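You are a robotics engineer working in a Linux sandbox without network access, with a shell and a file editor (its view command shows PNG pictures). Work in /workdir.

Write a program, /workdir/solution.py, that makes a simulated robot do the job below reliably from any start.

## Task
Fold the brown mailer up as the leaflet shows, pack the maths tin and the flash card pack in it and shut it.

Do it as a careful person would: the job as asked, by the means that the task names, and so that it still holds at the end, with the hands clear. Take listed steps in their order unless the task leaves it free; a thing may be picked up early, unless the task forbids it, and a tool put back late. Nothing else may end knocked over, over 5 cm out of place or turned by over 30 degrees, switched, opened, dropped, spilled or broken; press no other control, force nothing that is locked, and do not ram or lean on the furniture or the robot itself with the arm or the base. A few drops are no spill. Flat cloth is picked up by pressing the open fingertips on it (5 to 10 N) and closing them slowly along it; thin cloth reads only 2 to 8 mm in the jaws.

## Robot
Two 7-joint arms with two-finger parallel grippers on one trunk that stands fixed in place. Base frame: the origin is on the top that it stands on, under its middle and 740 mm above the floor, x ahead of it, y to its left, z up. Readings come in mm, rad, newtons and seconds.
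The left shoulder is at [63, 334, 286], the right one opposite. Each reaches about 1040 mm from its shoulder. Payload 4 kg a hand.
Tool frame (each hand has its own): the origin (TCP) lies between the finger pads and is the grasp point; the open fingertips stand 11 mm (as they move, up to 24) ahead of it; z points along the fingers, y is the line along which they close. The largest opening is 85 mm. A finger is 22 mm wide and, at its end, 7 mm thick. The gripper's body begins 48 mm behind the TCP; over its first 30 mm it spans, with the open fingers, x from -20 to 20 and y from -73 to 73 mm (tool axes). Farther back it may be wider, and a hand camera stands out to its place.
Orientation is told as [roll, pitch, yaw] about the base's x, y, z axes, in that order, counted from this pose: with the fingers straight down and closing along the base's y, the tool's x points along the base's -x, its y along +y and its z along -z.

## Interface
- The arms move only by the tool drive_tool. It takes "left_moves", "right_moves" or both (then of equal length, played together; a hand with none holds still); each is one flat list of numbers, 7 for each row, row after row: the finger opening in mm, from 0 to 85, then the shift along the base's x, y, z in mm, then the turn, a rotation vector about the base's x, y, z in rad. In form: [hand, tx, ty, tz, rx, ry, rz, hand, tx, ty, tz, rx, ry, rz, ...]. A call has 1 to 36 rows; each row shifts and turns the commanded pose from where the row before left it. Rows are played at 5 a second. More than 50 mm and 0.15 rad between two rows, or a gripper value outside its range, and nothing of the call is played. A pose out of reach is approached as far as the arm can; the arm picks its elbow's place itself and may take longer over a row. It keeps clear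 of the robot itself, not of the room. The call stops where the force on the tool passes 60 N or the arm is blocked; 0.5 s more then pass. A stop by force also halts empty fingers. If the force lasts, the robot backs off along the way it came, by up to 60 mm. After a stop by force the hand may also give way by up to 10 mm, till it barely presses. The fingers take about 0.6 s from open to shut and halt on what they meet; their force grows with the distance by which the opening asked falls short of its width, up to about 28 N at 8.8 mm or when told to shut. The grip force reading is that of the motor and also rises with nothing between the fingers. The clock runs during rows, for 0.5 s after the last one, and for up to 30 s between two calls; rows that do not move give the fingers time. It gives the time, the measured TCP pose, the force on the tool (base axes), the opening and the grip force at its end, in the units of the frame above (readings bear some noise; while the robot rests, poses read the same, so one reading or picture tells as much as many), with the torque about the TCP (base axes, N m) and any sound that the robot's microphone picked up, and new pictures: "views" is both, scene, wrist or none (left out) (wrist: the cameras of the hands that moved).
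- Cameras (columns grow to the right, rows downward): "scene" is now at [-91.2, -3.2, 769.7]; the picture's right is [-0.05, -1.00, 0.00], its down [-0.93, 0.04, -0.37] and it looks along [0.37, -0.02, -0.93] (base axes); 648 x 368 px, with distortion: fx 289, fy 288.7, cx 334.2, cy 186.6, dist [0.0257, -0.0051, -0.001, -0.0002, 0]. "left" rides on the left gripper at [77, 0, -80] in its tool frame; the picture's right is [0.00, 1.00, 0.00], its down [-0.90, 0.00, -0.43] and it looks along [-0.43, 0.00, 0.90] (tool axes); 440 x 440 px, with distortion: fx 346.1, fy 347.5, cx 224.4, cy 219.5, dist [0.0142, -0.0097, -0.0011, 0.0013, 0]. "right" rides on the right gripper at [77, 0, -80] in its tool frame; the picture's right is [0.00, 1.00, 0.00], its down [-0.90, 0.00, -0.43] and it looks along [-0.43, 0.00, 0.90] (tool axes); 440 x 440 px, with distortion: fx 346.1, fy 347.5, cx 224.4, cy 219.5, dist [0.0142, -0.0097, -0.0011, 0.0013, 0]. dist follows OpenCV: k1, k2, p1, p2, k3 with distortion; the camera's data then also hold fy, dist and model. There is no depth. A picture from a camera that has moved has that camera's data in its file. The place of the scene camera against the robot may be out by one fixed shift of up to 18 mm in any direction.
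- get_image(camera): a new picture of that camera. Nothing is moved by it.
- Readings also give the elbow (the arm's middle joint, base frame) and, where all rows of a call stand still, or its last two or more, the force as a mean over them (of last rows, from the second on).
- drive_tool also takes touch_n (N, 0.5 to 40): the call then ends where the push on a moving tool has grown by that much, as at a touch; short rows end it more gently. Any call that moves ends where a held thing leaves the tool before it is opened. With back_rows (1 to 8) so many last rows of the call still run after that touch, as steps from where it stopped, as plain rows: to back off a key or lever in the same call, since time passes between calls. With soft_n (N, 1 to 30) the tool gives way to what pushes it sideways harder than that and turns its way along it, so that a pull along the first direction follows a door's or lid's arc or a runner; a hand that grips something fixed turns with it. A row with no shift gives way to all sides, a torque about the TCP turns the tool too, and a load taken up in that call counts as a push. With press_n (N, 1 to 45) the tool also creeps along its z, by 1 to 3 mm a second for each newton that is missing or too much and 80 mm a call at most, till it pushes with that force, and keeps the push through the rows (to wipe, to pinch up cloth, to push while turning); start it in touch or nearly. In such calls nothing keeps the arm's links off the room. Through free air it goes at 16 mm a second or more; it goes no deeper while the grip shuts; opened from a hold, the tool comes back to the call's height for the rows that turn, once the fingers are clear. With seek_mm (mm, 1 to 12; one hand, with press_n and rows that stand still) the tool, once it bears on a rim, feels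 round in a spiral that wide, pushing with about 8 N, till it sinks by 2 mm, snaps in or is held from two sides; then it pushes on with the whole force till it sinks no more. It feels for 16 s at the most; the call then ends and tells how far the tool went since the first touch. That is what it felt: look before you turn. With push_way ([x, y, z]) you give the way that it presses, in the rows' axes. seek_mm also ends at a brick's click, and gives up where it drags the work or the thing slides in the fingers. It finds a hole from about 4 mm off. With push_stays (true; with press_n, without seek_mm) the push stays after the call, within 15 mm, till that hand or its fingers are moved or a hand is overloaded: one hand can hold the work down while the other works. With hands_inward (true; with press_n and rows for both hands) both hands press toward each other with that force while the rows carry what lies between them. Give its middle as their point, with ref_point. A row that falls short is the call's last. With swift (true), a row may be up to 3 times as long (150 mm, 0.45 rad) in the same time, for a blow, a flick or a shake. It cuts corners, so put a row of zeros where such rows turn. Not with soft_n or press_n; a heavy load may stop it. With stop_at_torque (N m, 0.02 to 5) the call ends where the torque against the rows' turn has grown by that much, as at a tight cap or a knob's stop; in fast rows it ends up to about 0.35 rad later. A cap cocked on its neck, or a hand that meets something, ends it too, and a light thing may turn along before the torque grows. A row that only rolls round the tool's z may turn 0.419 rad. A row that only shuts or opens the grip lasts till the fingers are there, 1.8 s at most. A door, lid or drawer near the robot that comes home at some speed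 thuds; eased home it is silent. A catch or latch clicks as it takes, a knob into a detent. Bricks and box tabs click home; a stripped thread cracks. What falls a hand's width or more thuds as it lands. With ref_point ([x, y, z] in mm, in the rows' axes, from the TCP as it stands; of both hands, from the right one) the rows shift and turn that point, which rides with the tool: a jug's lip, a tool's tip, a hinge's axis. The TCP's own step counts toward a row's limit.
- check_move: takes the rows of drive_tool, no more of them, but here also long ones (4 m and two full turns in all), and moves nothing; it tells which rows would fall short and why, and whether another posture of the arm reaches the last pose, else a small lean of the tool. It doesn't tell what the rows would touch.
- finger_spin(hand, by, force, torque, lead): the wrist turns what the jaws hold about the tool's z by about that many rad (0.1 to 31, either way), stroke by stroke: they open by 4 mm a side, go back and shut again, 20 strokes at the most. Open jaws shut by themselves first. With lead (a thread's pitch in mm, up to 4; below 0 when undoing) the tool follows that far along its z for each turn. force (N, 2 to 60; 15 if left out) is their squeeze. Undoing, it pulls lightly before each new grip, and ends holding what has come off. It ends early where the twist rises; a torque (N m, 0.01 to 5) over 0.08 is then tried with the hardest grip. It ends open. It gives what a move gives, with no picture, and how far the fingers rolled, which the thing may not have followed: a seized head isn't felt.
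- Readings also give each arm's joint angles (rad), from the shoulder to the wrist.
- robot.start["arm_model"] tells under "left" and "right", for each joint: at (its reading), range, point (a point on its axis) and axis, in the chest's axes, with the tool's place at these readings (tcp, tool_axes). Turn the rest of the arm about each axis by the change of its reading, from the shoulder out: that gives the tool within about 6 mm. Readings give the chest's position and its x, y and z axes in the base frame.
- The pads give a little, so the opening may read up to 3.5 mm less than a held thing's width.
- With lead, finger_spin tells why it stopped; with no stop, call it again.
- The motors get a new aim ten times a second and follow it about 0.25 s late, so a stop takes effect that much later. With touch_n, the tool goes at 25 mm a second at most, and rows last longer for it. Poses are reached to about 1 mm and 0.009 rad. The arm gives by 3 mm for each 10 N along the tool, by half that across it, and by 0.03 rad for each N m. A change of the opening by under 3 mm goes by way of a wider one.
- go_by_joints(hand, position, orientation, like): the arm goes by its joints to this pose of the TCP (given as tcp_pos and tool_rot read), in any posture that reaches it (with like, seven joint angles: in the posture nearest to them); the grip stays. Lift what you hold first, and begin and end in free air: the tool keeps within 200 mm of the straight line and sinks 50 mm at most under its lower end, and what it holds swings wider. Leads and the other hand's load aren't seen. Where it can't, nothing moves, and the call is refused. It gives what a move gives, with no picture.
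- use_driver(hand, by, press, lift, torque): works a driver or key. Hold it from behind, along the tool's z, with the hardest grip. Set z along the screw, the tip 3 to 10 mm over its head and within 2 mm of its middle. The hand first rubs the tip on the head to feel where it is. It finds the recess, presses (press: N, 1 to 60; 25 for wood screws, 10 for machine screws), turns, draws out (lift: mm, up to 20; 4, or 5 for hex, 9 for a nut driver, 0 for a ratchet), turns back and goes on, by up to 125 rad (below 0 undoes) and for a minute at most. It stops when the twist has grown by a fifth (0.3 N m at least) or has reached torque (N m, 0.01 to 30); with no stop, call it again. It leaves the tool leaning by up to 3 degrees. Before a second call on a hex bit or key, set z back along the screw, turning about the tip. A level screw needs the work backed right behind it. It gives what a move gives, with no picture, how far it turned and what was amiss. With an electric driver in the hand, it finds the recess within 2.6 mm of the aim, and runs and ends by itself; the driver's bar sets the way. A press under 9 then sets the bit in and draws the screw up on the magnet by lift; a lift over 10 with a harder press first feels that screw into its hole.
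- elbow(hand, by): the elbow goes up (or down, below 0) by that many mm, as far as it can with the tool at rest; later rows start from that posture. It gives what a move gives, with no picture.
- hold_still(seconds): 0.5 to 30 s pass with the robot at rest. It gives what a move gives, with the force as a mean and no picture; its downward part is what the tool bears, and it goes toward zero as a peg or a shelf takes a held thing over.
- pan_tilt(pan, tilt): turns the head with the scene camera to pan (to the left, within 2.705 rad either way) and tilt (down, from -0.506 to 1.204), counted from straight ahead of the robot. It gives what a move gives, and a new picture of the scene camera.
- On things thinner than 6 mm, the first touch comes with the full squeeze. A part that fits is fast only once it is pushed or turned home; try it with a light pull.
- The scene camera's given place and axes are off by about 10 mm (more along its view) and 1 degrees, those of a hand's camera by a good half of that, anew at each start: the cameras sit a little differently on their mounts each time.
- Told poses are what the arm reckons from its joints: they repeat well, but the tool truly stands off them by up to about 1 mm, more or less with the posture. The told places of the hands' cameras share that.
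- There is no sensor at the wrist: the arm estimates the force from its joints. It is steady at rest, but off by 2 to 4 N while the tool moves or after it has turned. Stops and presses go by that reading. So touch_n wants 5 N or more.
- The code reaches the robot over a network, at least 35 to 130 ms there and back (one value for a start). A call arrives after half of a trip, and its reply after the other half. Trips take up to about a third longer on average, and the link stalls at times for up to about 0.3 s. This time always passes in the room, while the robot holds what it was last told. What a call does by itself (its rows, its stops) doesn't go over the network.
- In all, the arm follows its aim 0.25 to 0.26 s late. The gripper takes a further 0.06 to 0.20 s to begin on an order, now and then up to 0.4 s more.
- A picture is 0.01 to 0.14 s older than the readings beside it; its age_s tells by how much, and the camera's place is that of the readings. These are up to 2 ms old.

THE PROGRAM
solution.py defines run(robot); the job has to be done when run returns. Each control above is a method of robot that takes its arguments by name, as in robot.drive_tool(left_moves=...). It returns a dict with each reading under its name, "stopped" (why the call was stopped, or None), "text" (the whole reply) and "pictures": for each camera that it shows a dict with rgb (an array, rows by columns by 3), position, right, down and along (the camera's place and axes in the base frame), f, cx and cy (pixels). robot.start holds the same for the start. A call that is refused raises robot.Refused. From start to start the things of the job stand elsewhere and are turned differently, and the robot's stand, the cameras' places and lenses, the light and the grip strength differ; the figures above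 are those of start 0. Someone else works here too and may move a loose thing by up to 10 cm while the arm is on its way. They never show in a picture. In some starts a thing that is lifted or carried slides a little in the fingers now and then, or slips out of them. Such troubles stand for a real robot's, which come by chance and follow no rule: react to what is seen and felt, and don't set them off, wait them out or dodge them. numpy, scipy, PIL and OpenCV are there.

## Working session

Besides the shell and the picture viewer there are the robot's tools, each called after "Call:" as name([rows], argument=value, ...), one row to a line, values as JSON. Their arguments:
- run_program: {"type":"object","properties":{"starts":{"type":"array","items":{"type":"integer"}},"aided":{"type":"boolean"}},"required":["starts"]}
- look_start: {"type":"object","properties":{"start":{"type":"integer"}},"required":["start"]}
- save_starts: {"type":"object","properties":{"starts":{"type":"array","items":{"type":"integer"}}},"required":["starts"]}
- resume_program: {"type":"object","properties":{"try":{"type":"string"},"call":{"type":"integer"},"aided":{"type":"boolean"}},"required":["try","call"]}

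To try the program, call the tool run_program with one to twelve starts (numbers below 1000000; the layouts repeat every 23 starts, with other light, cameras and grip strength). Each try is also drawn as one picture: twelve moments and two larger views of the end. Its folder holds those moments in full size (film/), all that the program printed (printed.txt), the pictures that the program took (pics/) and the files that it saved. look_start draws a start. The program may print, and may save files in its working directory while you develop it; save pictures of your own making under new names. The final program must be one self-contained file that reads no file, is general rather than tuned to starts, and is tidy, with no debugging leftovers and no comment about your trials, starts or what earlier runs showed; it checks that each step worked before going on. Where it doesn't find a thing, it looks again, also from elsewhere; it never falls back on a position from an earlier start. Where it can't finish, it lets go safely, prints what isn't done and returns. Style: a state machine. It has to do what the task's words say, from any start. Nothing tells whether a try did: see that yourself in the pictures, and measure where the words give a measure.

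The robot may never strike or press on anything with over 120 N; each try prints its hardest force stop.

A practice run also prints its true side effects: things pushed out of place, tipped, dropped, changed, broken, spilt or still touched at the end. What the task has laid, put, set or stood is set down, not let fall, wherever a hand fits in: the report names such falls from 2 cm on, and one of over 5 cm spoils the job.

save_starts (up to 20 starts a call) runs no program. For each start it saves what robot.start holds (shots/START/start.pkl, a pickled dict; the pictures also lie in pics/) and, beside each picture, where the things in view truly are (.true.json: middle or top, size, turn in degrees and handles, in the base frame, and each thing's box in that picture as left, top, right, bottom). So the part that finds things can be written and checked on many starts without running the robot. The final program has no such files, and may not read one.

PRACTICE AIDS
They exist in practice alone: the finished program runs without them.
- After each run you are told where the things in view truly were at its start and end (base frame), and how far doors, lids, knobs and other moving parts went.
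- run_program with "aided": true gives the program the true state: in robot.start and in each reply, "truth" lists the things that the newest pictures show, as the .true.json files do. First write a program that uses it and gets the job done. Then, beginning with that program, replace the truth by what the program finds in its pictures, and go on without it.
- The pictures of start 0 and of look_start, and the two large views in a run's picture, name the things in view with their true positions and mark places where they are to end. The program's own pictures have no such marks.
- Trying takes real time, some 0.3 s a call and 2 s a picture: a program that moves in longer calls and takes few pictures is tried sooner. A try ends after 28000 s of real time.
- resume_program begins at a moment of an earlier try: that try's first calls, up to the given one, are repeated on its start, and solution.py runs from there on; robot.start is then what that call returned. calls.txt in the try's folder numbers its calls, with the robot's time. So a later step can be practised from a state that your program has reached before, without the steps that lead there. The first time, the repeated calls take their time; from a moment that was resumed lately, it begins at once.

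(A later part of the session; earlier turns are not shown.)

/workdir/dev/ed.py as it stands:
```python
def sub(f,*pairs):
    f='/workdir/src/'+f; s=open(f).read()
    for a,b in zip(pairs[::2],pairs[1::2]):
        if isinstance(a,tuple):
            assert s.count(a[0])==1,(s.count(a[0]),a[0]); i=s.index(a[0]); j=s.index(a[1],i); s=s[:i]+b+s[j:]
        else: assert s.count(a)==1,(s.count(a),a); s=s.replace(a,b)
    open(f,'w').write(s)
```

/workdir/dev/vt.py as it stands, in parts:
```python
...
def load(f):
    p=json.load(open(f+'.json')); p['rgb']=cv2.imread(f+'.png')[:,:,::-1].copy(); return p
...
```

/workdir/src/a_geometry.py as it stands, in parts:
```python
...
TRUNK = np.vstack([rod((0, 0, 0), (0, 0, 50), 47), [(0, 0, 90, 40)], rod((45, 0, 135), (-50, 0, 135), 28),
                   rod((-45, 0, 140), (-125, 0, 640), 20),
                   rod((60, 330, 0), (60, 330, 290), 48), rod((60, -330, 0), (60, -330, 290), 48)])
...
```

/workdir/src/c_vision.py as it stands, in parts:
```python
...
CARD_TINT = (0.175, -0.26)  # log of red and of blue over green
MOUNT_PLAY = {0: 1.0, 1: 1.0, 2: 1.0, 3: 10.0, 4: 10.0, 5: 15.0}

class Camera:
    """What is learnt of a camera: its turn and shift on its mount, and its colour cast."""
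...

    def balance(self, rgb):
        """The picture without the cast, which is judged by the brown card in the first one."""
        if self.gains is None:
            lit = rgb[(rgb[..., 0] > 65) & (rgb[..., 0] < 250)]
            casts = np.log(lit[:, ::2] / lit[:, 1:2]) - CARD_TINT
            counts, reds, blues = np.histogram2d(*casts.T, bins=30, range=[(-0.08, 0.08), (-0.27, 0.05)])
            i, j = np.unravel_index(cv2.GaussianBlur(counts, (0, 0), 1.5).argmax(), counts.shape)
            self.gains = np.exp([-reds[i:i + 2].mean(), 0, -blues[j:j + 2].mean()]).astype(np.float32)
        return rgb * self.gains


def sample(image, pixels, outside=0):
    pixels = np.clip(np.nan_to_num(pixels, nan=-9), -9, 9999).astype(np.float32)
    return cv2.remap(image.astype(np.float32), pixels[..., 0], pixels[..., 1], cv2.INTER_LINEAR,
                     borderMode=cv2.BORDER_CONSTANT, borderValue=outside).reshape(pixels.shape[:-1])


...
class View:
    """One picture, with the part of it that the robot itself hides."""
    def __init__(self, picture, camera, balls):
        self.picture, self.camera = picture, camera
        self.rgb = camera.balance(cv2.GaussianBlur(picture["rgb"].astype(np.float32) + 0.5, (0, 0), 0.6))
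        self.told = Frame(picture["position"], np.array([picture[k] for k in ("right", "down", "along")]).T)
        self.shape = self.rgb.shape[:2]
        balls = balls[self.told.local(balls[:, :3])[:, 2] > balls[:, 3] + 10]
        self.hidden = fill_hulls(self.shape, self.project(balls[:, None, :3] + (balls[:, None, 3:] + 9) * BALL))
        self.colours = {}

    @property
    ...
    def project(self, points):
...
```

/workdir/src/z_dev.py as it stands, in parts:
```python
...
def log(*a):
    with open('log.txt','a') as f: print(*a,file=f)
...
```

View /workdir/pics/a.png

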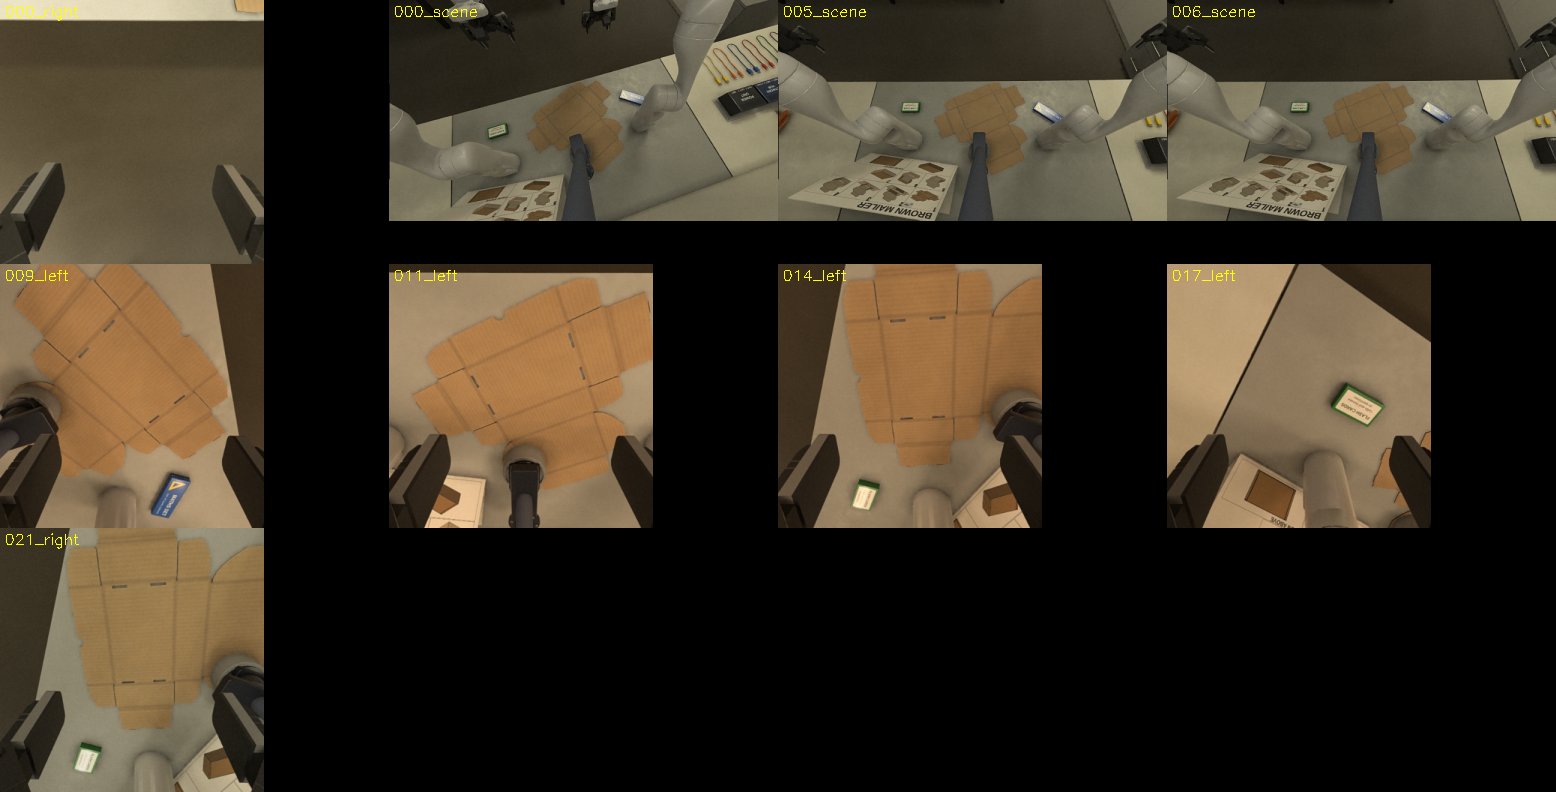

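```bash
cd /workdir; python3 - <<'EOF'
import sys; sys.path.insert(0,'dev')
from ed import sub
sub('c_vision.py',('''
    def balance(self, rgb):''','''

def sample'''),'''
    def learn_cast(self, colours):
        """Judge the cast by the brown card, which is the reddest quarter of the work area."""
        tints = np.log(colours[:, ::2] / colours[:, 1:2])
        card = tints[np.argsort(tints @ (3, -1))[-len(tints) // 4:]]
        for _ in range(3):
            card = tints[np.linalg.norm(tints - np.median(card, axis=0), axis=1) < 0.08]
        self.gains = np.exp(np.insert(CARD_TINT - np.median(card, axis=0), 1, 0)).astype(np.float32)
''','''MOUNT_PLAY = {''','''WORK_AREA = np.stack(np.meshgrid(np.arange(90, 260, 5), np.arange(-300, 300, 5), 0), axis=-1)[:, :, 0]
MOUNT_PLAY = {''','''        self.rgb = camera.balance(cv2.GaussianBlur(picture["rgb"].astype(np.float32) + 0.5, (0, 0), 0.6))
''','''        self.rgb = cv2.GaussianBlur(picture["rgb"].astype(np.float32) + 0.5, (0, 0), 0.6)
''','''        self.colours = {}
''','''        if camera.gains is None:
            pixels = self.project(WORK_AREA)
            colours = np.stack([sample(channel, pixels) for channel in cv2.split(self.rgb)], axis=-1)
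            camera.learn_cast(colours[sample(self.hidden, pixels, 1) == 0])
        self.rgb *= camera.gains
        self.colours = {}
''')
EOF
cd dev; cat > rs.py <<'EOF'
"""cast check on stored surveys"""
from vt import *
for d in sorted(d for a in sys.argv[1:] for d in glob.glob(f'/workdir/runs/{a}*')):
    out=d[14:]
    for c in ('scene','left','right'):
        f=[f for f in sorted(glob.glob(f'{d}/pics/*_{c}.png')) if '000_' not in f][0]; cam=Camera(); v=View(load(f[:-4]),cam,TRUNK)
        r,g,b=cv2.split(v.rgb); m=sample(2*np.log(r/g)+np.log(r/b),v.project(WORK_AREA),-9); ok=(sample(v.hidden,v.project(WORK_AREA),1)==0)&(sample(g,v.project(WORK_AREA))>60); m=m[ok]
        out+=f" | {-np.log(cam.gains[0]):.2f} {-np.log(cam.gains[2]):.2f} {(m>.56).mean():.0%} t{np.median(m[m<.56]):.2f}"
    print(out)
EOF
python3 rs.py 043 045 048 058
```

```text
043_start0 | -0.01 -0.08 60% t-0.04 | -0.02 -0.08 85% t-0.01 | -0.01 -0.09 61% t-0.05
043_start2 | -0.03 -0.06 53% t-0.03 | 0.05 -0.14 52% t-0.06 | 0.03 -0.10 84% t-0.03
043_start8 | 0.04 -0.17 55% t-0.03 | 0.04 -0.17 81% t-0.03 | 0.05 -0.18 64% t-0.05
045_start10 | -0.04 -0.09 64% t-0.03 | -0.03 -0.12 64% t-0.01 | 0.00 -0.13 94% t-0.03
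045_start11 | -0.04 -0.13 69% t-0.03 | 0.01 -0.15 75% t-0.05 | -0.01 -0.16 89% t0.01
045_start13 | 0.06 -0.17 60% t-0.05 | 0.09 -0.18 63% t-0.08 | 0.08 -0.18 96% t-0.02
045_start17 | 0.03 -0.18 59% t-0.07 | -0.01 -0.12 65% t-0.01 | 0.02 -0.15 95% t-0.02
045_start21 | -0.00 -0.15 64% t-0.04 | 0.03 -0.17 78% t-0.06 | 0.04 -0.20 74% t0.01
045_start9 | 0.04 -0.15 65% t-0.05 | 0.04 -0.14 98% t0.10 | 0.03 -0.10 71% t-0.04
048_start1 | -0.01 -0.05 67% t-0.03 | -0.00 -0.07 88% t-0.02 | 0.02 -0.09 69% t-0.04
048_start12 | -0.05 -0.10 55% t-0.05 | -0.00 -0.11 59% t-0.06 | -0.02 -0.10 82% t-0.04
048_start14 | -0.03 -0.11 56% t-0.06 | -0.05 -0.11 57% t-0.07 | -0.07 -0.07 94% t-0.04
048_start3 | 0.01 -0.13 60% t-0.04 | 0.02 -0.13 68% t-0.04 | 0.04 -0.16 75% t0.02
048_start4 | -0.00 -0.14 67% t-0.04 | 0.02 -0.13 79% t0.03 | 0.00 -0.13 75% t0.03
048_start5 | 0.02 -0.11 63% t-0.05 | 0.02 -0.10 66% t-0.05 | 0.09 -0.17 90% t-0.03
048_start6 | 0.04 -0.14 69% t-0.04 | 0.01 -0.13 72% t0.01 | 0.01 -0.12 86% t0.02
048_start7 | -0.03 -0.09 67% t-0.03 | -0.01 -0.09 82% t0.01 | -0.04 -0.08 77% t0.03
058_start15 | 0.05 -0.16 63% t-0.07 | -0.04 -0.08 60% t-0.05 | 0.01 -0.11 88% t-0.03
058_start17 | 0.03 -0.18 59% t-0.07 | -0.01 -0.12 65% t-0.01 | 0.02 -0.15 95% t-0.02
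058_start18 | 0.02 -0.12 58% t-0.04 | 0.05 -0.17 64% t-0.05 | -0.02 -0.13 95% t0.01
058_start19 | 0.04 -0.15 61% t-0.05 | 0.03 -0.14 67% t0.01 | 0.02 -0.16 92% t-0.04
058_start20 | 0.04 -0.18 67% t-0.03 | 0.17 -0.27 77% t-0.04 | 0.04 -0.20 76% t-0.01
058_start22 | -0.03 -0.04 64% t-0.04 | 0.02 -0.08 66% t-0.05 | 0.00 -0.08 97% t0.13
```

```bash
cd /workdir; ls; wc -l src/*; cat src/d_rig.py
```

```text
dev
pics
runs
shots
solution.py
src
start0
  178 src/a_geometry.py
  122 src/b_models.py
  183 src/c_vision.py
  106 src/d_rig.py
   92 src/e_planning.py
  749 src/f_job.py
   74 src/z_dev.py
 1504 total


# ---------------------------------------------------------------- moving

class Setback(Exception):
    """A step did not go as it should."""


class Rig:
    """The two arms and the cameras."""

    def __init__(self, robot):
        self.robot, self.reading = robot, robot.start
        self.told = {side: self.measured(side) for side in HAND}
        self.cameras = {name: Camera() for name in ("scene", *HAND.values())}
        self.clicks = 0

    def width(self, side):
        return self.reading[HAND[side] + "_width"]

    def force(self, side):
        return np.array(self.reading[HAND[side] + "_contact_force"])

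    def measured(self, side):
        axes = Rotation.from_euler("xyz", self.reading[HAND[side] + "_tool_rot"]).as_matrix() @ aim(180)
        return Pose(self.reading[HAND[side] + "_tcp_pos"], axes, np.clip(self.width(side), 0, 85))

    def arm_balls(self, side):
        pose, elbow = self.measured(side), self.reading[HAND[side] + "_elbow"]
        return np.vstack([hand_balls(pose), rod(shoulder(side), elbow, 50), rod(elbow, pose.wrist, 45)])

    def listen(self, reply):
        self.clicks += (reply.get("heard") or "").count("click")
        return reply

    def take(self, reply):
        self.reading = self.listen(reply)

    def catch_up(self, sides=HAND):
        for side in sides:
            self.told[side] = self.measured(side).grip(self.told[side].opening)

    def view(self, camera):
        picture = self.listen(self.robot.get_image(camera=camera))["pictures"][camera]
        return View(picture, self.cameras[camera], np.vstack([TRUNK, *map(self.arm_balls, HAND)]))

    def rows(self, ways, step, turn):
        """Cut the hands' ways into rows, so that they pass their n-th poses together."""
        rows = {side: [self.told[side]] for side in ways}
        for n in range(max(map(len, ways.values()))):
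            legs = {side: (rows[side][-1], way[min(n, len(way) - 1)]) for side, way in ways.items()}
            count = int(np.ceil(max(max(np.linalg.norm(b.place - a.place) / step, abs(b.opening - a.opening) / 30,
                                        np.degrees(np.linalg.norm(a.turn_to(b))) / turn, 1)
                                    for a, b in legs.values()) - 1e-6))
            for side, (a, b) in legs.items():
                rows[side] += [a.toward(b, (i + 1) / count) for i in range(count)]
        return {side: poses[1:] for side, poses in rows.items()}

    def as_moves(self, rows):
        return {HAND[side] + "_moves": [float(number) for a, b in zip([self.told[side], *poses], poses)
                                        for number in (b.opening, *(b.place - a.place), *a.turn_to(b))]
                for side, poses in rows.items()}

    def move(self, ways, step=40, turn=8, rest=0, laden=False):
        """Move hands through poses, `step` mm or `turn` degrees a row, then stay for `rest` rows."""
        ways = {side: way + way[-1:] * rest for side, way in ways.items()}
        while all(ways.values()):
            rows = self.rows(ways, step, turn)
            batch = {side: poses[:36] for side, poses in rows.items()}
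            self.take(self.robot.drive_tool(**self.as_moves(batch)))
            stopped = self.reading["stopped"] or ""
            row = re.search(r"row (\d+)", stopped)
            played = max(int(row.group(1)), 1) if row else 36
            self.told.update({side: poses[:played][-1] for side, poses in rows.items()})
            if stopped or "out of reach" in self.reading["text"]:
                self.catch_up(HAND if stopped else ways)
                if laden or "left the tool" not in stopped:  # card that springs out of open fingers is no mishap
                    raise Setback(stopped or "a pose is out of reach")
            ways = {side: poses[played:] for side, poses in rows.items()}

    def go(self, side, *way, **pace):
        self.move({side: list(way)}, **pace)

    def grip(self, side, opening):
        self.go(side, self.told[side].grip(opening), rest=2)

    def can_go(self, side, way):
        try:
            return "every row is in reach" in self.robot.check_move(**self.as_moves({side: way}))["text"]
        except self.robot.Refused:
            return False

    def swing(self, side, pose):
        """Go by the joints, through free air, to a pose with the elbow up and the wrist unwound."""
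        posture, here = self.reading[HAND[side] + "_joint angles"], self.told[side]
        if abs(posture[2]) < 0.4 and np.allclose([here.place, *here.axes], [pose.place, *pose.axes], atol=0.01):
            return
        azimuth = bearing(pose.wrist - shoulder(side))
        like = [-side * np.radians(azimuth), 0.4, 0, 1.6, 0, 1.2, -side * np.radians(wrist_roll(pose, side))]
        self.take(self.robot.go_by_joints(
            hand=HAND[side], position=pose.place.tolist(), like=[float(angle) for angle in like],
            orientation=Rotation.from_matrix(pose.axes @ aim(180).T).as_euler("xyz").tolist()))
        self.told[side] = pose.grip(self.told[side].opening)
        if self.reading["stopped"]:
            self.catch_up([side])
            raise Setback(self.reading["stopped"])
```

```bash
cd /workdir; cat src/f_job.py
```

```text
# ---------------------------------------------------------------- hand poses on the mailer

def rest_pose(side):
    return Pose([330, 650 * side, 280], aim(50 * side), 85)


def ready_pose(side):
    """Clear of the mailer, with the hand's camera on it."""
    return Pose([390, 220 * side, 210], aim(55 * side, 55 * side, 30), 85)


def with_front(box, pose, angle):
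    """A pose that rides with the front wall as that is raised by an angle."""
    return pose.swung(box.point([HALF_DEPTH, 0, CARD / 2]), box.axes[:, 1], -angle)


def front_pinch(box, side, angle, opening, height=33):
    v, lean = (70, 0) if side == LEFT else (-75, 8)
    return with_front(box, box.hand([HALF_DEPTH, v, height], aim(-90, -90, lean), opening), angle - 90)


def tipped(box, pose, side, angle):
    """A pose that rides with the blank as one side of it is lifted off the table."""
    return pose.swung(box.point([0, -240 * side, 0]), box.axes[:, 0], side * angle)


def side_grip(box, side, out, z, lean, opening):
    """Fingers closing across a side wall, the inner one `out` mm outside its crease."""
    return box.hand([0, side * (HALF_WIDTH + out), z], aim(0, 90 * side, lean), opening, (0, side * opening / 2))


def lid_frame(box, back=85, fold=0):
    """On the lid's crease: x out of the lid's inner face, z along the lid."""
    return Frame(box.point([-HALF_DEPTH - WALL * cos(back), 0, CARD / 2 + WALL * sin(back)]),
                 box.axes @ about(Y, back - 90 + fold))


def wing_grip(lid, side, ahead, out, opening, along=72):
    """Fingers closing across a folded wing, the inner one `out` mm outside its crease."""
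    return eased(lid.hand([ahead, side * (LID_HALF_WIDTH + out), along], aim(90 * side, 90 * side, 45),
                          opening, (0, side * opening / 2)), side)


def corner_grip(box, fold, opening, lean, tuck=103):
    """Open fingers astride the tuck flap's crease, one on the lid and one on the flap."""
    lid = lid_frame(Frame.level(0, 0, 0), 88, fold)
    along_lid = lid.axes[:, 2]
    along_tuck = about(Y, tuck) @ along_lid
    corner = lid.point([0, 0, LID_DEPTH]) + 2 * unit(along_lid - along_tuck)
    on_lid, on_tuck = np.linalg.lstsq(np.array([along_lid, along_tuck]).T, opening * about(Y, lean) @ X, rcond=None)[0]
    return box.hand(corner + (on_tuck * along_tuck - on_lid * along_lid) / 2, aim(90, 0, lean), opening)


# Where the mailer stands for each step (x, y, yaw), so that both hands reach it.
STATIONS = {
    "back": (268, 4, 55), "handover": (240, 0, 0),
    ("ears", RIGHT): (250, -10, 30), ("ears", LEFT): (255, 10, -25),
    ("roll", RIGHT): (230, -10, 15), ("roll", LEFT): (230, 10, -15),
    ("wing", RIGHT): (240, 0, 35), ("wing", LEFT): (240, 0, -35),
}


def wall_shapes(side):
    """A side wall raised but straight, sprung back from being rolled, and rolled."""
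    return [{("outer", side): outer, ("top", side): top, ("inner", side): inner}
            for outer, top, inner in ((22, 0, 0), (42, 0, 0), (46, 25, 20), (20, 52, 58), (35, 52, 58), (50, 50, 60),
                                      (88, 72, 82), (90, 81, 98))]


def require(condition, problem):
    if not condition:
        raise Setback(problem)


# ---------------------------------------------------------------- the job

class Job:
    """The steps of the job, and what is known of the things."""

    def __init__(self, robot):
        self.rig, self.mailer, self.table = Rig(robot), Mailer(), None
        self.tin = Item("maths tin", (150, 54, 17), tin_colour, packing_lean=8)
        self.cards = Item("flash card pack", (90, 56, 18), pack_colour, packing_lean=16)
        self.items = (self.tin, self.cards)
        self.folds = {name: 0 for name in Mailer.PANELS if name != "base"}
        self.holder = None  # the hand that has the front wall
        self.carried = None
        self.doubts = []  # what to check if the present step breaks off

    # ---- looking

    def views(self, *sides):
        return [self.rig.view(name) for name in ("scene", *(HAND[side] for side in sides))]

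    def look(self, *sides, check=()):
        """Find the mailer, its folds near the angles in `folds`.

        Each entry of `check` is a fold that may stand at any angle, or a list of shapes to choose from.
        """
        mailer, views = self.mailer, self.views(*sides)

        def settle(start, shape=()):
            folds = {**self.folds, **dict(shape)}
            mailer.put(start)
            mailer.state.update(folds)
            play = {"x": 8, "y": 8, "yaw": 3, **{name: 5 if angle else 1.5 for name, angle in folds.items()}}
            return fit(mailer, views, play, spans=(24, 12, 6, 4, 3)), dict(mailer.state)

        def surprise(state):
            return max(abs(state[name] - self.folds[name]) for name in shapes[0])

        def score(state):
            mailer.state.update(state)
            return sum(view.agreement(mailer) for view in views) - 2 * surprise(state)

        expected = mailer.frame
        share, found = settle(expected)
        if share < 0.6:
            mailer.put(expected)
            mailer.state.update(self.folds)
            search(mailer, views[:1], 160, range(-60, 61, 4))
            share, found = settle(mailer.frame)
        for doubt in check:
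            frame = mailer.frame
            shapes = doubt if isinstance(doubt, list) else [{doubt: angle} for angle in range(0, 121, 10)]
            if surprise(max([found, *({**found, **shape} for shape in shapes)], key=score)) > 12:
                likely = sorted(shapes, key=lambda shape: score({**found, **shape}))[-4:]
                share, found = max((settle(frame, shape) for shape in likely), key=lambda result: score(result[1]))
                self.folds.update({name: found[name] for name in shapes[0]})
            mailer.state.update(found)
        require(share > 0.45, "the mailer is not to be seen in the shape that it should have")
        return mailer.frame

    def find(self, item):
        """Look for an item all over the table, from more places for as long as it isn't found."""
        rig, views = self.rig, []
        for side in HAND:
            rig.swing(side, rest_pose(side))
        for places in ([(330, 330, 0), (300, 70, 0)], [(200, 620, 60)], [(480, 500, 0), (330, 230, 20)]):
            for side in HAND:
                for x, y, heading in places:
                    rig.swing(side, Pose([x, y * side, 330], aim(heading * side), 85))
                    views.append(rig.view(HAND[side]))
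                rig.swing(side, rest_pose(side))
            item.put(lifted(item.frame, 0))
            if self.spot(item, views + self.views(), 700):
                return
        raise Setback(f"the {item.name} is not to be found")

    def spot(self, item, views, reach):
        """Place an item by the views; tells whether they show it."""
        before = dict(item.state)

        def settle(start, **play):
            item.state.update(start)
            search(item, views, 40, range(-30, 31, 6))
            share = fit(item, views, {"x": 6, "y": 6, "yaw": 6, **play}, spans=(20, 10, 6, 6))
            return sum(view.agreement(item) for view in views), share, dict(item.state)

        search(item, views, reach, [0] if item.state["pitch"] else range(-90, 90, 15))
        rough = dict(item.state)
        fits = [settle(rough)]
        if len(views) > 2 and self.rolled(LEFT) and self.beyond_box(item) < 90:
            # It may have fallen into the box, or lean on a wall.
            fits += [settle({**rough, "z": z, "pitch": pitch}, z=15, pitch=15)
                     for z, pitch in ((12, 0), (32, 25), (32, -25), (45, 50), (45, -50), (65, 0))]
        _, share, item.state = max(fits, key=lambda found: found[0])
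        seen = share > 0.4 and max(view.agreement(item) for view in views) > 400
        if not seen:
            item.state = before
        return seen

    def beyond_box(self, item):
        """How far the item's middle lies outside the walls."""
        return (np.abs(self.mailer.frame.local(item.frame.origin)[:2]) - (HALF_DEPTH, HALF_WIDTH)).max()

    # ---- moving the hands and the mailer

    def stand_ready(self, *sides):
        rig = self.rig
        for side in sorted(sides, key=lambda s: s * rig.told[s].place[1]):
            pose = ready_pose(side)
            if rig.told[side].place[2] < 200:
                rig.go(side, pose)
            rig.swing(side, pose)
            if rig.told[side].opening < 85:
                rig.grip(side, 85)

    def let_go(self):
        """Open both hands and draw them back out of the work."""
        rig = self.rig
        if self.holder:
            self.holder, self.folds["front"] = None, 84 if any(map(self.rolled, HAND)) else 48
        for side in HAND:
            pose = rig.told[side].grip(min(max(rig.width(side), 0) + 25, 85))
            back = eased(pose.moved(-90 * pose.axes[:, 2]), side)
            for way in ([pose] * 3, [back], [eased(back.raised(max(280 - back.place[2], 0)), side)]):
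                try:
                    rig.go(side, *way, step=20)
                except (Setback, rig.robot.Refused):
                    continue

    def take_stock(self):
        """After a setback, see how the mailer stands."""
        if self.table:
            self.stand_ready(LEFT, RIGHT)
            self.look(LEFT, RIGHT, check=[*self.doubts, "back", "front", *self.doubts])
        if self.carried:
            self.find(self.carried)
            self.carried = None

    def station(self, name):
        x, y, yaw = STATIONS[name]
        return Frame.level(x if name == "back" else np.clip(self.table.edge - 70, x - 25, x), y, yaw)

    def slide(self, side, name):
        """Slide the mailer to a station with the hand that holds it."""
        box, goal = self.mailer.frame, self.station(name)
        way = [box.take_along(self.rig.told[side], box.toward(goal, share)) for share in (0.25, 0.5, 0.75, 1)]
        self.rig.go(side, *way, step=25, turn=6)
        self.mailer.put(goal)
        require(self.rig.width(side) > 1.2, "the mailer has slipped out of the fingers")

    def hold_front(self, side, name):
        """Have the mailer at a station, its front wall upright between one hand's fingers."""
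        rig = self.rig
        if self.holder == side:
            self.slide(side, name)
            return self.look(-side)
        box, other = self.mailer.frame, self.holder
        angle = 90 if other else self.folds["front"]
        rig.go(side, front_pinch(box, side, angle, 46, 110))
        box = self.look()
        rig.go(side, front_pinch(box, side, angle, 46, 90), front_pinch(box, side, angle, 46),
               front_pinch(box, side, angle, 0), step=20, rest=3)
        require(1.2 < rig.width(side) < 7, "the front wall is not between the fingers")
        self.holder = side
        if other:
            rig.grip(other, 40)
            rig.go(other, rig.told[other].raised(90))
            self.stand_ready(other)
        leaning = max(angle, 62)  # upright, the wrist could come too near the shoulder on the way
        rig.go(side, front_pinch(box, side, leaning, 0))
        self.slide(side, name)
        box = self.mailer.frame
        rig.go(side, front_pinch(box, side, (leaning + 90) / 2, 0), front_pinch(box, side, 90, 0),
               front_pinch(box, side, 90, 0, 30), step=20)
        self.folds["front"] = 90
        return self.look(-side)

    # ---- the steps

    def survey(self):
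        """Find the things, and learn from the flat blank how the cameras really sit."""
        rig, mailer = self.rig, self.mailer
        for side in sorted(HAND, key=lambda s: s * rig.told[s].place[1]):
            rig.swing(side, rest_pose(side))
        rig.take(rig.robot.pan_tilt(pan=0, tilt=1.2))
        views = self.views()
        mailer.put(Frame.level(220, 0, 0))
        search(mailer, views, 400, range(-180, 180, 4))
        require(fit(mailer, views, {"x": 10, "y": 10, "yaw": 4}) > 0.2, "the mailer is not to be found")
        for side in HAND:
            for heading in (70 * side, 0, -70 * side):
                above = mailer.frame.point([10, 0, 320]) + 70 * about(Z, heading) @ X
                rig.swing(side, Pose(above, aim(heading), 85))
                views.append(rig.view(HAND[side]))
            rig.swing(side, Pose([290, 520 * side, 300], aim(30 * side), 85))
            views.append(rig.view(HAND[side]))
            rig.swing(side, rest_pose(side))
        share = fit(mailer, views, {"x": 25, "y": 25, "yaw": 4}, rig.cameras.values(), spans=(40, 20, 10, 5, 3, 3))
        require(share > 0.72, "the pictures of the blank do not agree")
        for item in self.items:
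            item.put(Frame.level(220, 0, 0))
            if not self.spot(item, views, 700):
                self.find(item)
        self.table = Table(views, [mailer, *self.items])

    def clear_room(self):
        """Set the items aside where the blank and the fingers would sweep them along."""
        blank, swept = Mailer(), []
        stops = [self.mailer.frame, self.station("back"), self.station(("ears", LEFT))]
        for a, b in zip(stops, stops[1:]):
            for share in np.linspace(0, 1, 20):
                blank.put(a.toward(b, share))
                swept += blank.slabs()
        for side in HAND:
            swept.append(self.station(("ears", side)).point([(-20, 0, 0), (20, 0, 0), (0, 295 * side, 0)]))
        for item, other in 2 * [self.items] + 2 * [self.items[::-1]]:
            if (self.table.footprint(item.slabs(), 0) & self.table.footprint(swept, 10)).any():
                # Failing a way out of the sweep, it goes to a spot from which the other hand can take it on.
                self.shift(item, lambda: itertools.chain.from_iterable(
                    self.way_aside(item, self.table.footprint(area, 20) | self.table.footprint(other.slabs(), 40), TRUNK)
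                    for area in (swept, self.mailer.slabs())))

    def raise_front(self):
        """One hand holds the base down; the other scoops the front wall up with its fingertips."""
        rig = self.rig
        self.stand_ready(LEFT, RIGHT)
        box = self.look(LEFT, RIGHT, check=["front"])
        if self.folds["front"] > 20:
            return
        side = LEFT if box.origin[1] > -10 else RIGHT

        def press(spot, z):
            return eased(box.hand([*spot, z], aim(-90 * side, -90 * side, 14), 0), -side)

        def scoop(finger, out, z, yaw, roll, lean):
            axes = about(Z, -side * yaw) @ about(Y, lean) @ about(X, -side * roll) @ aim(0)
            return box.hand([HALF_DEPTH + out, side * (12 - 33.5 * finger), z], axes, 60, (-11, 33.5 * side * finger))

        def arc(angle, radius=52):
            return scoop(-1, radius * cos(angle), radius * sin(angle), 0, 0, 35)

        scooping = np.vstack([TRUNK, hand_balls(scoop(1, 56, 0, 4, 4, -1)), hand_balls(arc(102))])
        spot = max(((u, v * side) for u in (-5, 5, 15) for v in (-30, 10, 50, -60, -85)),
                   key=lambda spot: min(8, *(gap(hand_balls(press(spot, z)), others)
< truncated lines 320-471 >
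...le) - HALF_DEPTH
            place = [(35.5 + rear) / 2 + ahead, 108 * side, 35 * cos(angle) + 58 * sin(angle) - 2 + above]
            return box.hand(place, aim(90 * side), min(28.5 - rear, 85))

        rig.go(side, on_ears(back, 105, 40))
        if self.rolled(side):
            self.press_wall(side, box, 90 * side)
        else:
            rig.go(side, on_ears(back, 75), on_ears(back, 14))
            rig.go(side, *map(on_ears, np.linspace(back, 88, 3)), step=3)
        self.folds["back"] = 85

    def press_wall(self, side, box, heading):
        for heights, step in (([100, 76], 30), ([60.5], 4)):
            self.rig.go(side, *(box.hand([5, 103 * side, z], aim(heading), 0) for z in heights), step=step)

    def wipe_over(self, side, box):
        """Stand a side wall up and wipe the inner wall down inside it."""
        rig = self.rig

        def way(*points):
            return [side_grip(box, side, *point) for point in points]

        if self.folds["top", side] < 35:
            raising = way((150, 130, 25, 20), (142, 20, 25, 20), (112, 24, 25, 20), (95, 60, 25, 50), (70, 88, 25, 50),
                          (40, 106, 25, 50), (10, 112, 25, 50))
            bending = way((-12, 104, 25, 50), (-28, 90, 22, 50))
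        else:  # creased already: the outer finger does the raising
            raising = way((70, 170, 40, 85), (40, 90, 55, 85), (0, 92, 55, 85), (-17, 107, 55, 85), (-32, 115, 55, 85))
            bending = way((-48, 117, 55, 85), (-48, 92, 38, 68))
        rig.go(side, *(eased(pose, side) for pose in raising[:2]))
        rig.go(side, *(eased(pose, side) for pose in raising[2:]), step=15)
        rig.go(side, *bending, *way((-38, 68, 18, 48), (-36, 52, 12, 42), (-34, 36, 6, 38), (-33, 16, -2, 36)),
               step=6, turn=4)

    def squeeze(self, side, box):
        """Lift the tabs across the floor to their slots; leaning the shut fingers inward then draws them down."""
        rig = self.rig
        for point in ((-27, 18, -2, 29), (-20, 21, 1, 22), (-13, 23, 4, 14)):
            rig.go(side, side_grip(box, side, *point), step=4, turn=1.5, rest=1)
        for _ in range(6):
            rig.go(side, side_grip(box, side, -3, 22, 2, 0), rest=3)
            if rig.width(side) > 11.5:  # the tabs have stuck on the floor
                rig.go(side, *(side_grip(box, side, -3, 22, lean, 0) for lean in (8, 8, 2)), turn=2, rest=2)
            if rig.width(side) < 11.5:
                require(rig.width(side) > 6, "an inner wall has not come down over the ears")
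                rig.go(side, side_grip(box, side, -3, 22, -9, 0), turn=2.5, rest=2)
            opening = max(rig.width(side) + 3.5, 14)
            rig.grip(side, opening)
            rig.go(side, side_grip(box, side, 4 - opening, 22, 2, opening))
            if rig.clicks >= 2 + 2 * self.rolled(-side):
                break
        rig.go(side, side_grip(box, side, -46, 26, 0, 85), rest=2)
        rig.go(side, rig.told[side].raised(95), step=25)

    def obstacles(self, item, side, fixed):
        """What a hand has to keep clear of, with the other arm at rest."""
        other, idle = self.cards if item is self.tin else self.tin, rest_pose(-side)
        elbow = shoulder(-side) + 420 * unit(unit((idle.wrist - shoulder(-side)) * [1, 1, 0]) + 3 * Z)
        return np.vstack([fixed, rod(shoulder(-side), elbow, 70), hand_balls(idle), other.balls(other.frame)])

    def holds(self, item, fixed):
        around = {side: self.obstacles(item, side, fixed) for side in HAND}
        return [hold for hold in Hold.all(item)
                if all(hold.allows(pose, around[hold.side]) for pose in [hold.at(item.frame),
                                                                         *hold.approach(item.frame)[1:]])]

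    def way_aside(self, item, taken, fixed):
        """Ways to a free spot, first to those from which the item can go straight into the box."""
        holds, spots = self.holds(item, fixed), self.table.spots(item, taken)
        packing = [hold for hold in Hold.all(item) if hold.fits_box and hold.lean >= 0]
        around = {side: self.obstacles(item, side, fixed) for side in HAND}

        def handy(spot):
            return any(np.linalg.norm(pose.wrist - shoulder(hold.side)) > WRIST_RANGE[0] + 8
                       and hold.allows(pose, around[hold.side])
                       for hold in packing if hold.side * spot.origin[1] > 0 for pose in [hold.at(spot)])

        start = lifted(item.frame, 35)
        for route in [], *([Frame(start.origin + 150 * about(Z, way) @ X, start.axes)] for way in (0, 60, -60)):
            for choice in filter(handy, spots), spots:
                for spot, hold in itertools.product(choice, holds[:10]):
                    if hold.allows(hold.at(spot), around[hold.side]):
                        yield hold, hold.carry([start, *route, lifted(spot, 35)], around[hold.side]), spot

    def way_in(self, item, level):
        """Ways into the box, over a side wall; failing those, to a handier spot."""
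        box, beyond = self.mailer.frame, self.beyond_box(item)
        walls = np.vstack([TRUNK, self.mailer.balls(np.clip(beyond / 7 - 15, -15, 12))])
        side = np.sign(box.local(item.frame.origin)[1])
        route = [box.point([u, v * side, 85]) for u, v in ((60, 190), (6, 110), (5, 0)) if v < max(beyond + 110, 1)]
        for hold in self.holds(item, walls):
            if hold.fits_box:
                yaw = box.yaw - 90 * hold.side - hold.heading
                stops = [lifted(item.frame, 35 if beyond > 220 else 85), *(Frame(place, about(Z, yaw)) for place in route)]
                if beyond > 80 or abs(wrap(yaw - item.frame.yaw)) < 90:
                    yield hold, hold.carry(stops, TRUNK), Frame(box.point([2, 0, level]), about(Z, yaw))
        other = self.cards if item is self.tin else self.tin
        if beyond > 0:
            yield from self.way_aside(item, self.table.footprint(self.mailer.slabs() + other.slabs(), 30), walls)

    def shift(self, item, ways):
        """Pick an item up and set it down, by the first of `ways()` that the arm can go."""
        rig = self.rig
        for _ in range(4):
            hold, way, goal = self.hover(item, ways())
            side, planned = hold.side, item.frame
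            if not self.spot(item, self.views(side), 140):
                self.leave(side)
                self.find(item)
            elif np.linalg.norm(item.frame.origin - planned.origin) < 10 and abs(item.state["yaw"] - planned.yaw) < 6:
                break
            else:
                self.leave(side)
        else:
            raise Setback(f"the {item.name} is not where it was seen")
        grasp, self.carried = hold.at(item.frame), item
        rig.go(side, hold.approach(item.frame)[-1], grasp, grasp.grip(way[0].opening), step=20, rest=3)
        require(abs(rig.width(side) - item.size[1]) < 6, f"the {item.name} is not between the fingers")
        rig.go(side, *way, step=25, laden=True)
        require(abs(rig.width(side) - item.size[1]) < 6, f"the {item.name} has slipped out of the fingers")
        down = hold.at(goal, way[0].opening)
        rig.go(side, down.raised(12), step=20, laden=True)
        rig.go(side, down, step=5, laden=True)
        item.put(goal)
        rig.grip(side, item.size[1] + 14)
        rig.go(side, rig.told[side].raised(40), eased(rig.told[side].raised(120), side), step=25)
        seen = self.spot(item, [rig.view(HAND[side])], 60)
        self.leave(side)
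        require(seen, f"the {item.name} is not where it was set down")
        self.carried = None

    def hover(self, item, ways):
        """Bring a hand over an item, for the first way that proves to be in reach."""
        rig = self.rig
        for hold, way, goal in itertools.islice((choice for choice in ways if choice[1]), 12):
            high, near, low = hold.approach(item.frame)
            try:
                rig.swing(-hold.side, rest_pose(-hold.side))
                rig.swing(hold.side, high)
            except rig.robot.Refused:
                continue
            if rig.can_go(hold.side, [near, low, hold.at(item.frame), *way, hold.at(goal)]):
                rig.go(hold.side, near)
                return hold, way, goal
        raise Setback(f"no hand can move the {item.name}")

    def leave(self, side):
        pose = self.rig.told[side]
        self.rig.go(side, eased(pose.moved([40, 0, max(260 - pose.place[2], 0)]), side).grip(85))

    def in_box(self, item):
        """Whether the item is inside, clear of where the lid's flaps go."""
        corners = self.mailer.frame.local(item.slabs()[0].reshape(-1, 3))
        return (corners > (-70, -92, -9)).all() and (corners < (55, 92, 60)).all()

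    def pack(self, item):
        """Lay the tin on the floor of the box and the cards on the tin."""
        level = CARD if item is self.tin else CARD + self.tin.size[2]
        for _ in range(3):
            self.look()
            if not self.in_box(item) or any(way for _, way, _ in self.way_in(item, level)):
                self.shift(item, lambda: self.way_in(item, level))
            if self.in_box(item):
                return
        raise Setback(f"the {item.name} is not in the box")

    def fold_wing(self, side):
        """One hand holds the lid by its tuck flap; the other wipes a wing round and squeezes it flat."""
        rig = self.rig
        self.stand_ready(LEFT, RIGHT)
        lid = lid_frame(self.look(LEFT, RIGHT))

        def on_tuck(along, opening):
            return lid.hand([0, -5 * side, along], aim(90 * side), opening)

        rig.go(-side, Pose([350, -150 * side, 320], aim(20 * side), 50), on_tuck(230, 50))
        lid = lid_frame(self.look(side))
        rig.go(-side, on_tuck(215, 50), on_tuck(140, 50), on_tuck(140, 0), step=25, rest=3)
        require(1.2 < rig.width(-side) < 7, "the tuck flap is not between the fingers")
        self.slide(-side, ("wing", side))
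        lid = lid_frame(self.look(side))

        def way(*points):
            return [wing_grip(lid, side, *point) for point in points]

        rig.go(side, *way((20, 100, 48, 110), (-25, 90, 48, 90), (-25, 33, 48)))
        rig.go(side, *way((10, 31, 48), (28, 19, 48), (38, 0, 48), (36, -15, 42), (28, -25, 33), (16, -28, 21)), step=5)
        rig.go(side, *way((1.5, -28, 0)), step=6, rest=30)
        require(5 < rig.width(side) < 12, "a wing has not come round")
        self.folds["wing", side] = 101
        if side == LEFT:
            self.fold_tuck(lid)
        rig.go(side, *way((20, -26, 26), (36, -15, 44), (38, 20, 48), (38, 80, 48, 110)), step=15)
        if side == RIGHT:
            rig.grip(LEFT, 50)
            rig.go(LEFT, rig.told[LEFT].raised(80), Pose([350, 150, 320], aim(-20), 85))

    def fold_tuck(self, lid):
        """With the lid held by its wing, crease the tuck flap just square, as its spring keeps the lid shut."""
        rig = self.rig

        def way(opening, *points):
            return [lid.hand([ahead, 5, along], aim(90, 180, 8), opening, (0, opening / 2)) for ahead, along in points]

        rig.grip(RIGHT, 30)
        rig.go(RIGHT, rig.told[RIGHT].raised(65), *way(0, (-22, 205), (-22, 205), (-18, 172)), step=25)
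        rig.go(RIGHT, *way(0, (10, 170), (28, 158), (39, 140), (41, 126)), step=8)
        rig.go(RIGHT, *way(0, (39, 145), (30, 180)), *way(44, (30, 180)), step=12, rest=2)
        rig.go(RIGHT, *way(44, (36, 152)), *way(43, (40, 135)), *way(41, (39, 122)), step=6)
        self.folds["tuck"] = 98

    def shut(self):
        """The right hand steers the tuck flap in and presses the lid home; the left one backs the box."""
        rig, box = self.rig, self.look()

        def behind(u, z):
            return box.hand([u, 5, z], aim(180, 180, 3), 70)

        def on_lid(fold, lean):
            return box.hand(box.local(lid_frame(box, 88, fold).point([-2, 0, 102])), aim(90, 0, lean), 46, (0, -25))

        rig.go(RIGHT, *(corner_grip(box, *point) for point in ((0, 42, -12), (15, 42, -2), (30, 43, 10), (45, 44, 22))),
               step=8, turn=3.5)
        rig.go(LEFT, *(box.hand([-20, 230, 170], aim(heading), 70) for heading in (20, -60, -130)),
               box.hand([-95, 110, 170], aim(-160), 70), behind(-100, 130), behind(-100, 40))
        rig.go(LEFT, behind(-82, 40), step=6)
        for fold, lean in ((54, 28), (62, 33), (68, 36), (74, 38)):
            rig.go(RIGHT, corner_grip(box, fold, 46, lean), step=6, turn=3.5)
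            require(rig.force(RIGHT)[2] < 20, "the lid has caught on a wall")
        rig.go(RIGHT, on_lid(77, 10), on_lid(84, -8), on_lid(91, -8), step=5, turn=3.5, rest=2)
        rig.move({RIGHT: [rig.told[RIGHT].raised(100)], LEFT: [behind(-100, 60), behind(-100, 200)]})
        self.folds.update({"lid": 92, "tuck": 88, "back": 87})
        self.stand_ready(RIGHT, LEFT)
        self.look(LEFT, RIGHT, check=["lid"])
        require(self.mailer.state["lid"] + self.mailer.state["back"] > 174, "the lid has not stayed shut")


# ---------------------------------------------------------------- the state machine

TRIES = 4

STATES = {  # state: (step, next state)
    "find the things": (Job.survey, "make room"),
    "make room": (Job.clear_room, "raise the front wall"),
    "raise the front wall": (Job.raise_front, "raise the back wall"),
    "raise the back wall": (Job.raise_back, "fold the right ears"),
    "fold the right ears": (lambda job: job.fold_ears(RIGHT), "raise the right wall"),
    "raise the right wall": (lambda job: job.raise_side(RIGHT), "fold the left ears"),
    "fold the left ears": (lambda job: job.fold_ears(LEFT), "raise the left wall"),
    "raise the left wall": (lambda job: job.raise_side(LEFT), "roll the right wall"),
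    "roll the right wall": (lambda job: job.roll_wall(RIGHT), "roll the left wall"),
    "roll the left wall": (lambda job: job.roll_wall(LEFT), "pack the maths tin"),
    "pack the maths tin": (lambda job: job.pack(job.tin), "pack the flash cards"),
    "pack the flash cards": (lambda job: job.pack(job.cards), "fold the right wing"),
    "fold the right wing": (lambda job: job.fold_wing(RIGHT), "fold the left wing and the tuck flap"),
    "fold the left wing and the tuck flap": (lambda job: job.fold_wing(LEFT), "shut the lid"),
    "shut the lid": (Job.shut, "done"),
}


def run(robot):
    job, state, setbacks = Job(robot), "find the things", 0
    while state != "done":
        step, following = STATES[state]
        try:
            if setbacks:
                job.take_stock()
            step(job)
            state, setbacks, job.doubts = following, 0, []
        except (Setback, robot.Refused) as problem:
            print(f"Could not {state}: {problem}")
            job.let_go()
            setbacks += 1
            if setbacks == TRIES:
                names = list(STATES)
                print("Not done:", ", ".join(names[names.index(state):]))
                return
    print("The mailer is folded, packed and shut.")
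```

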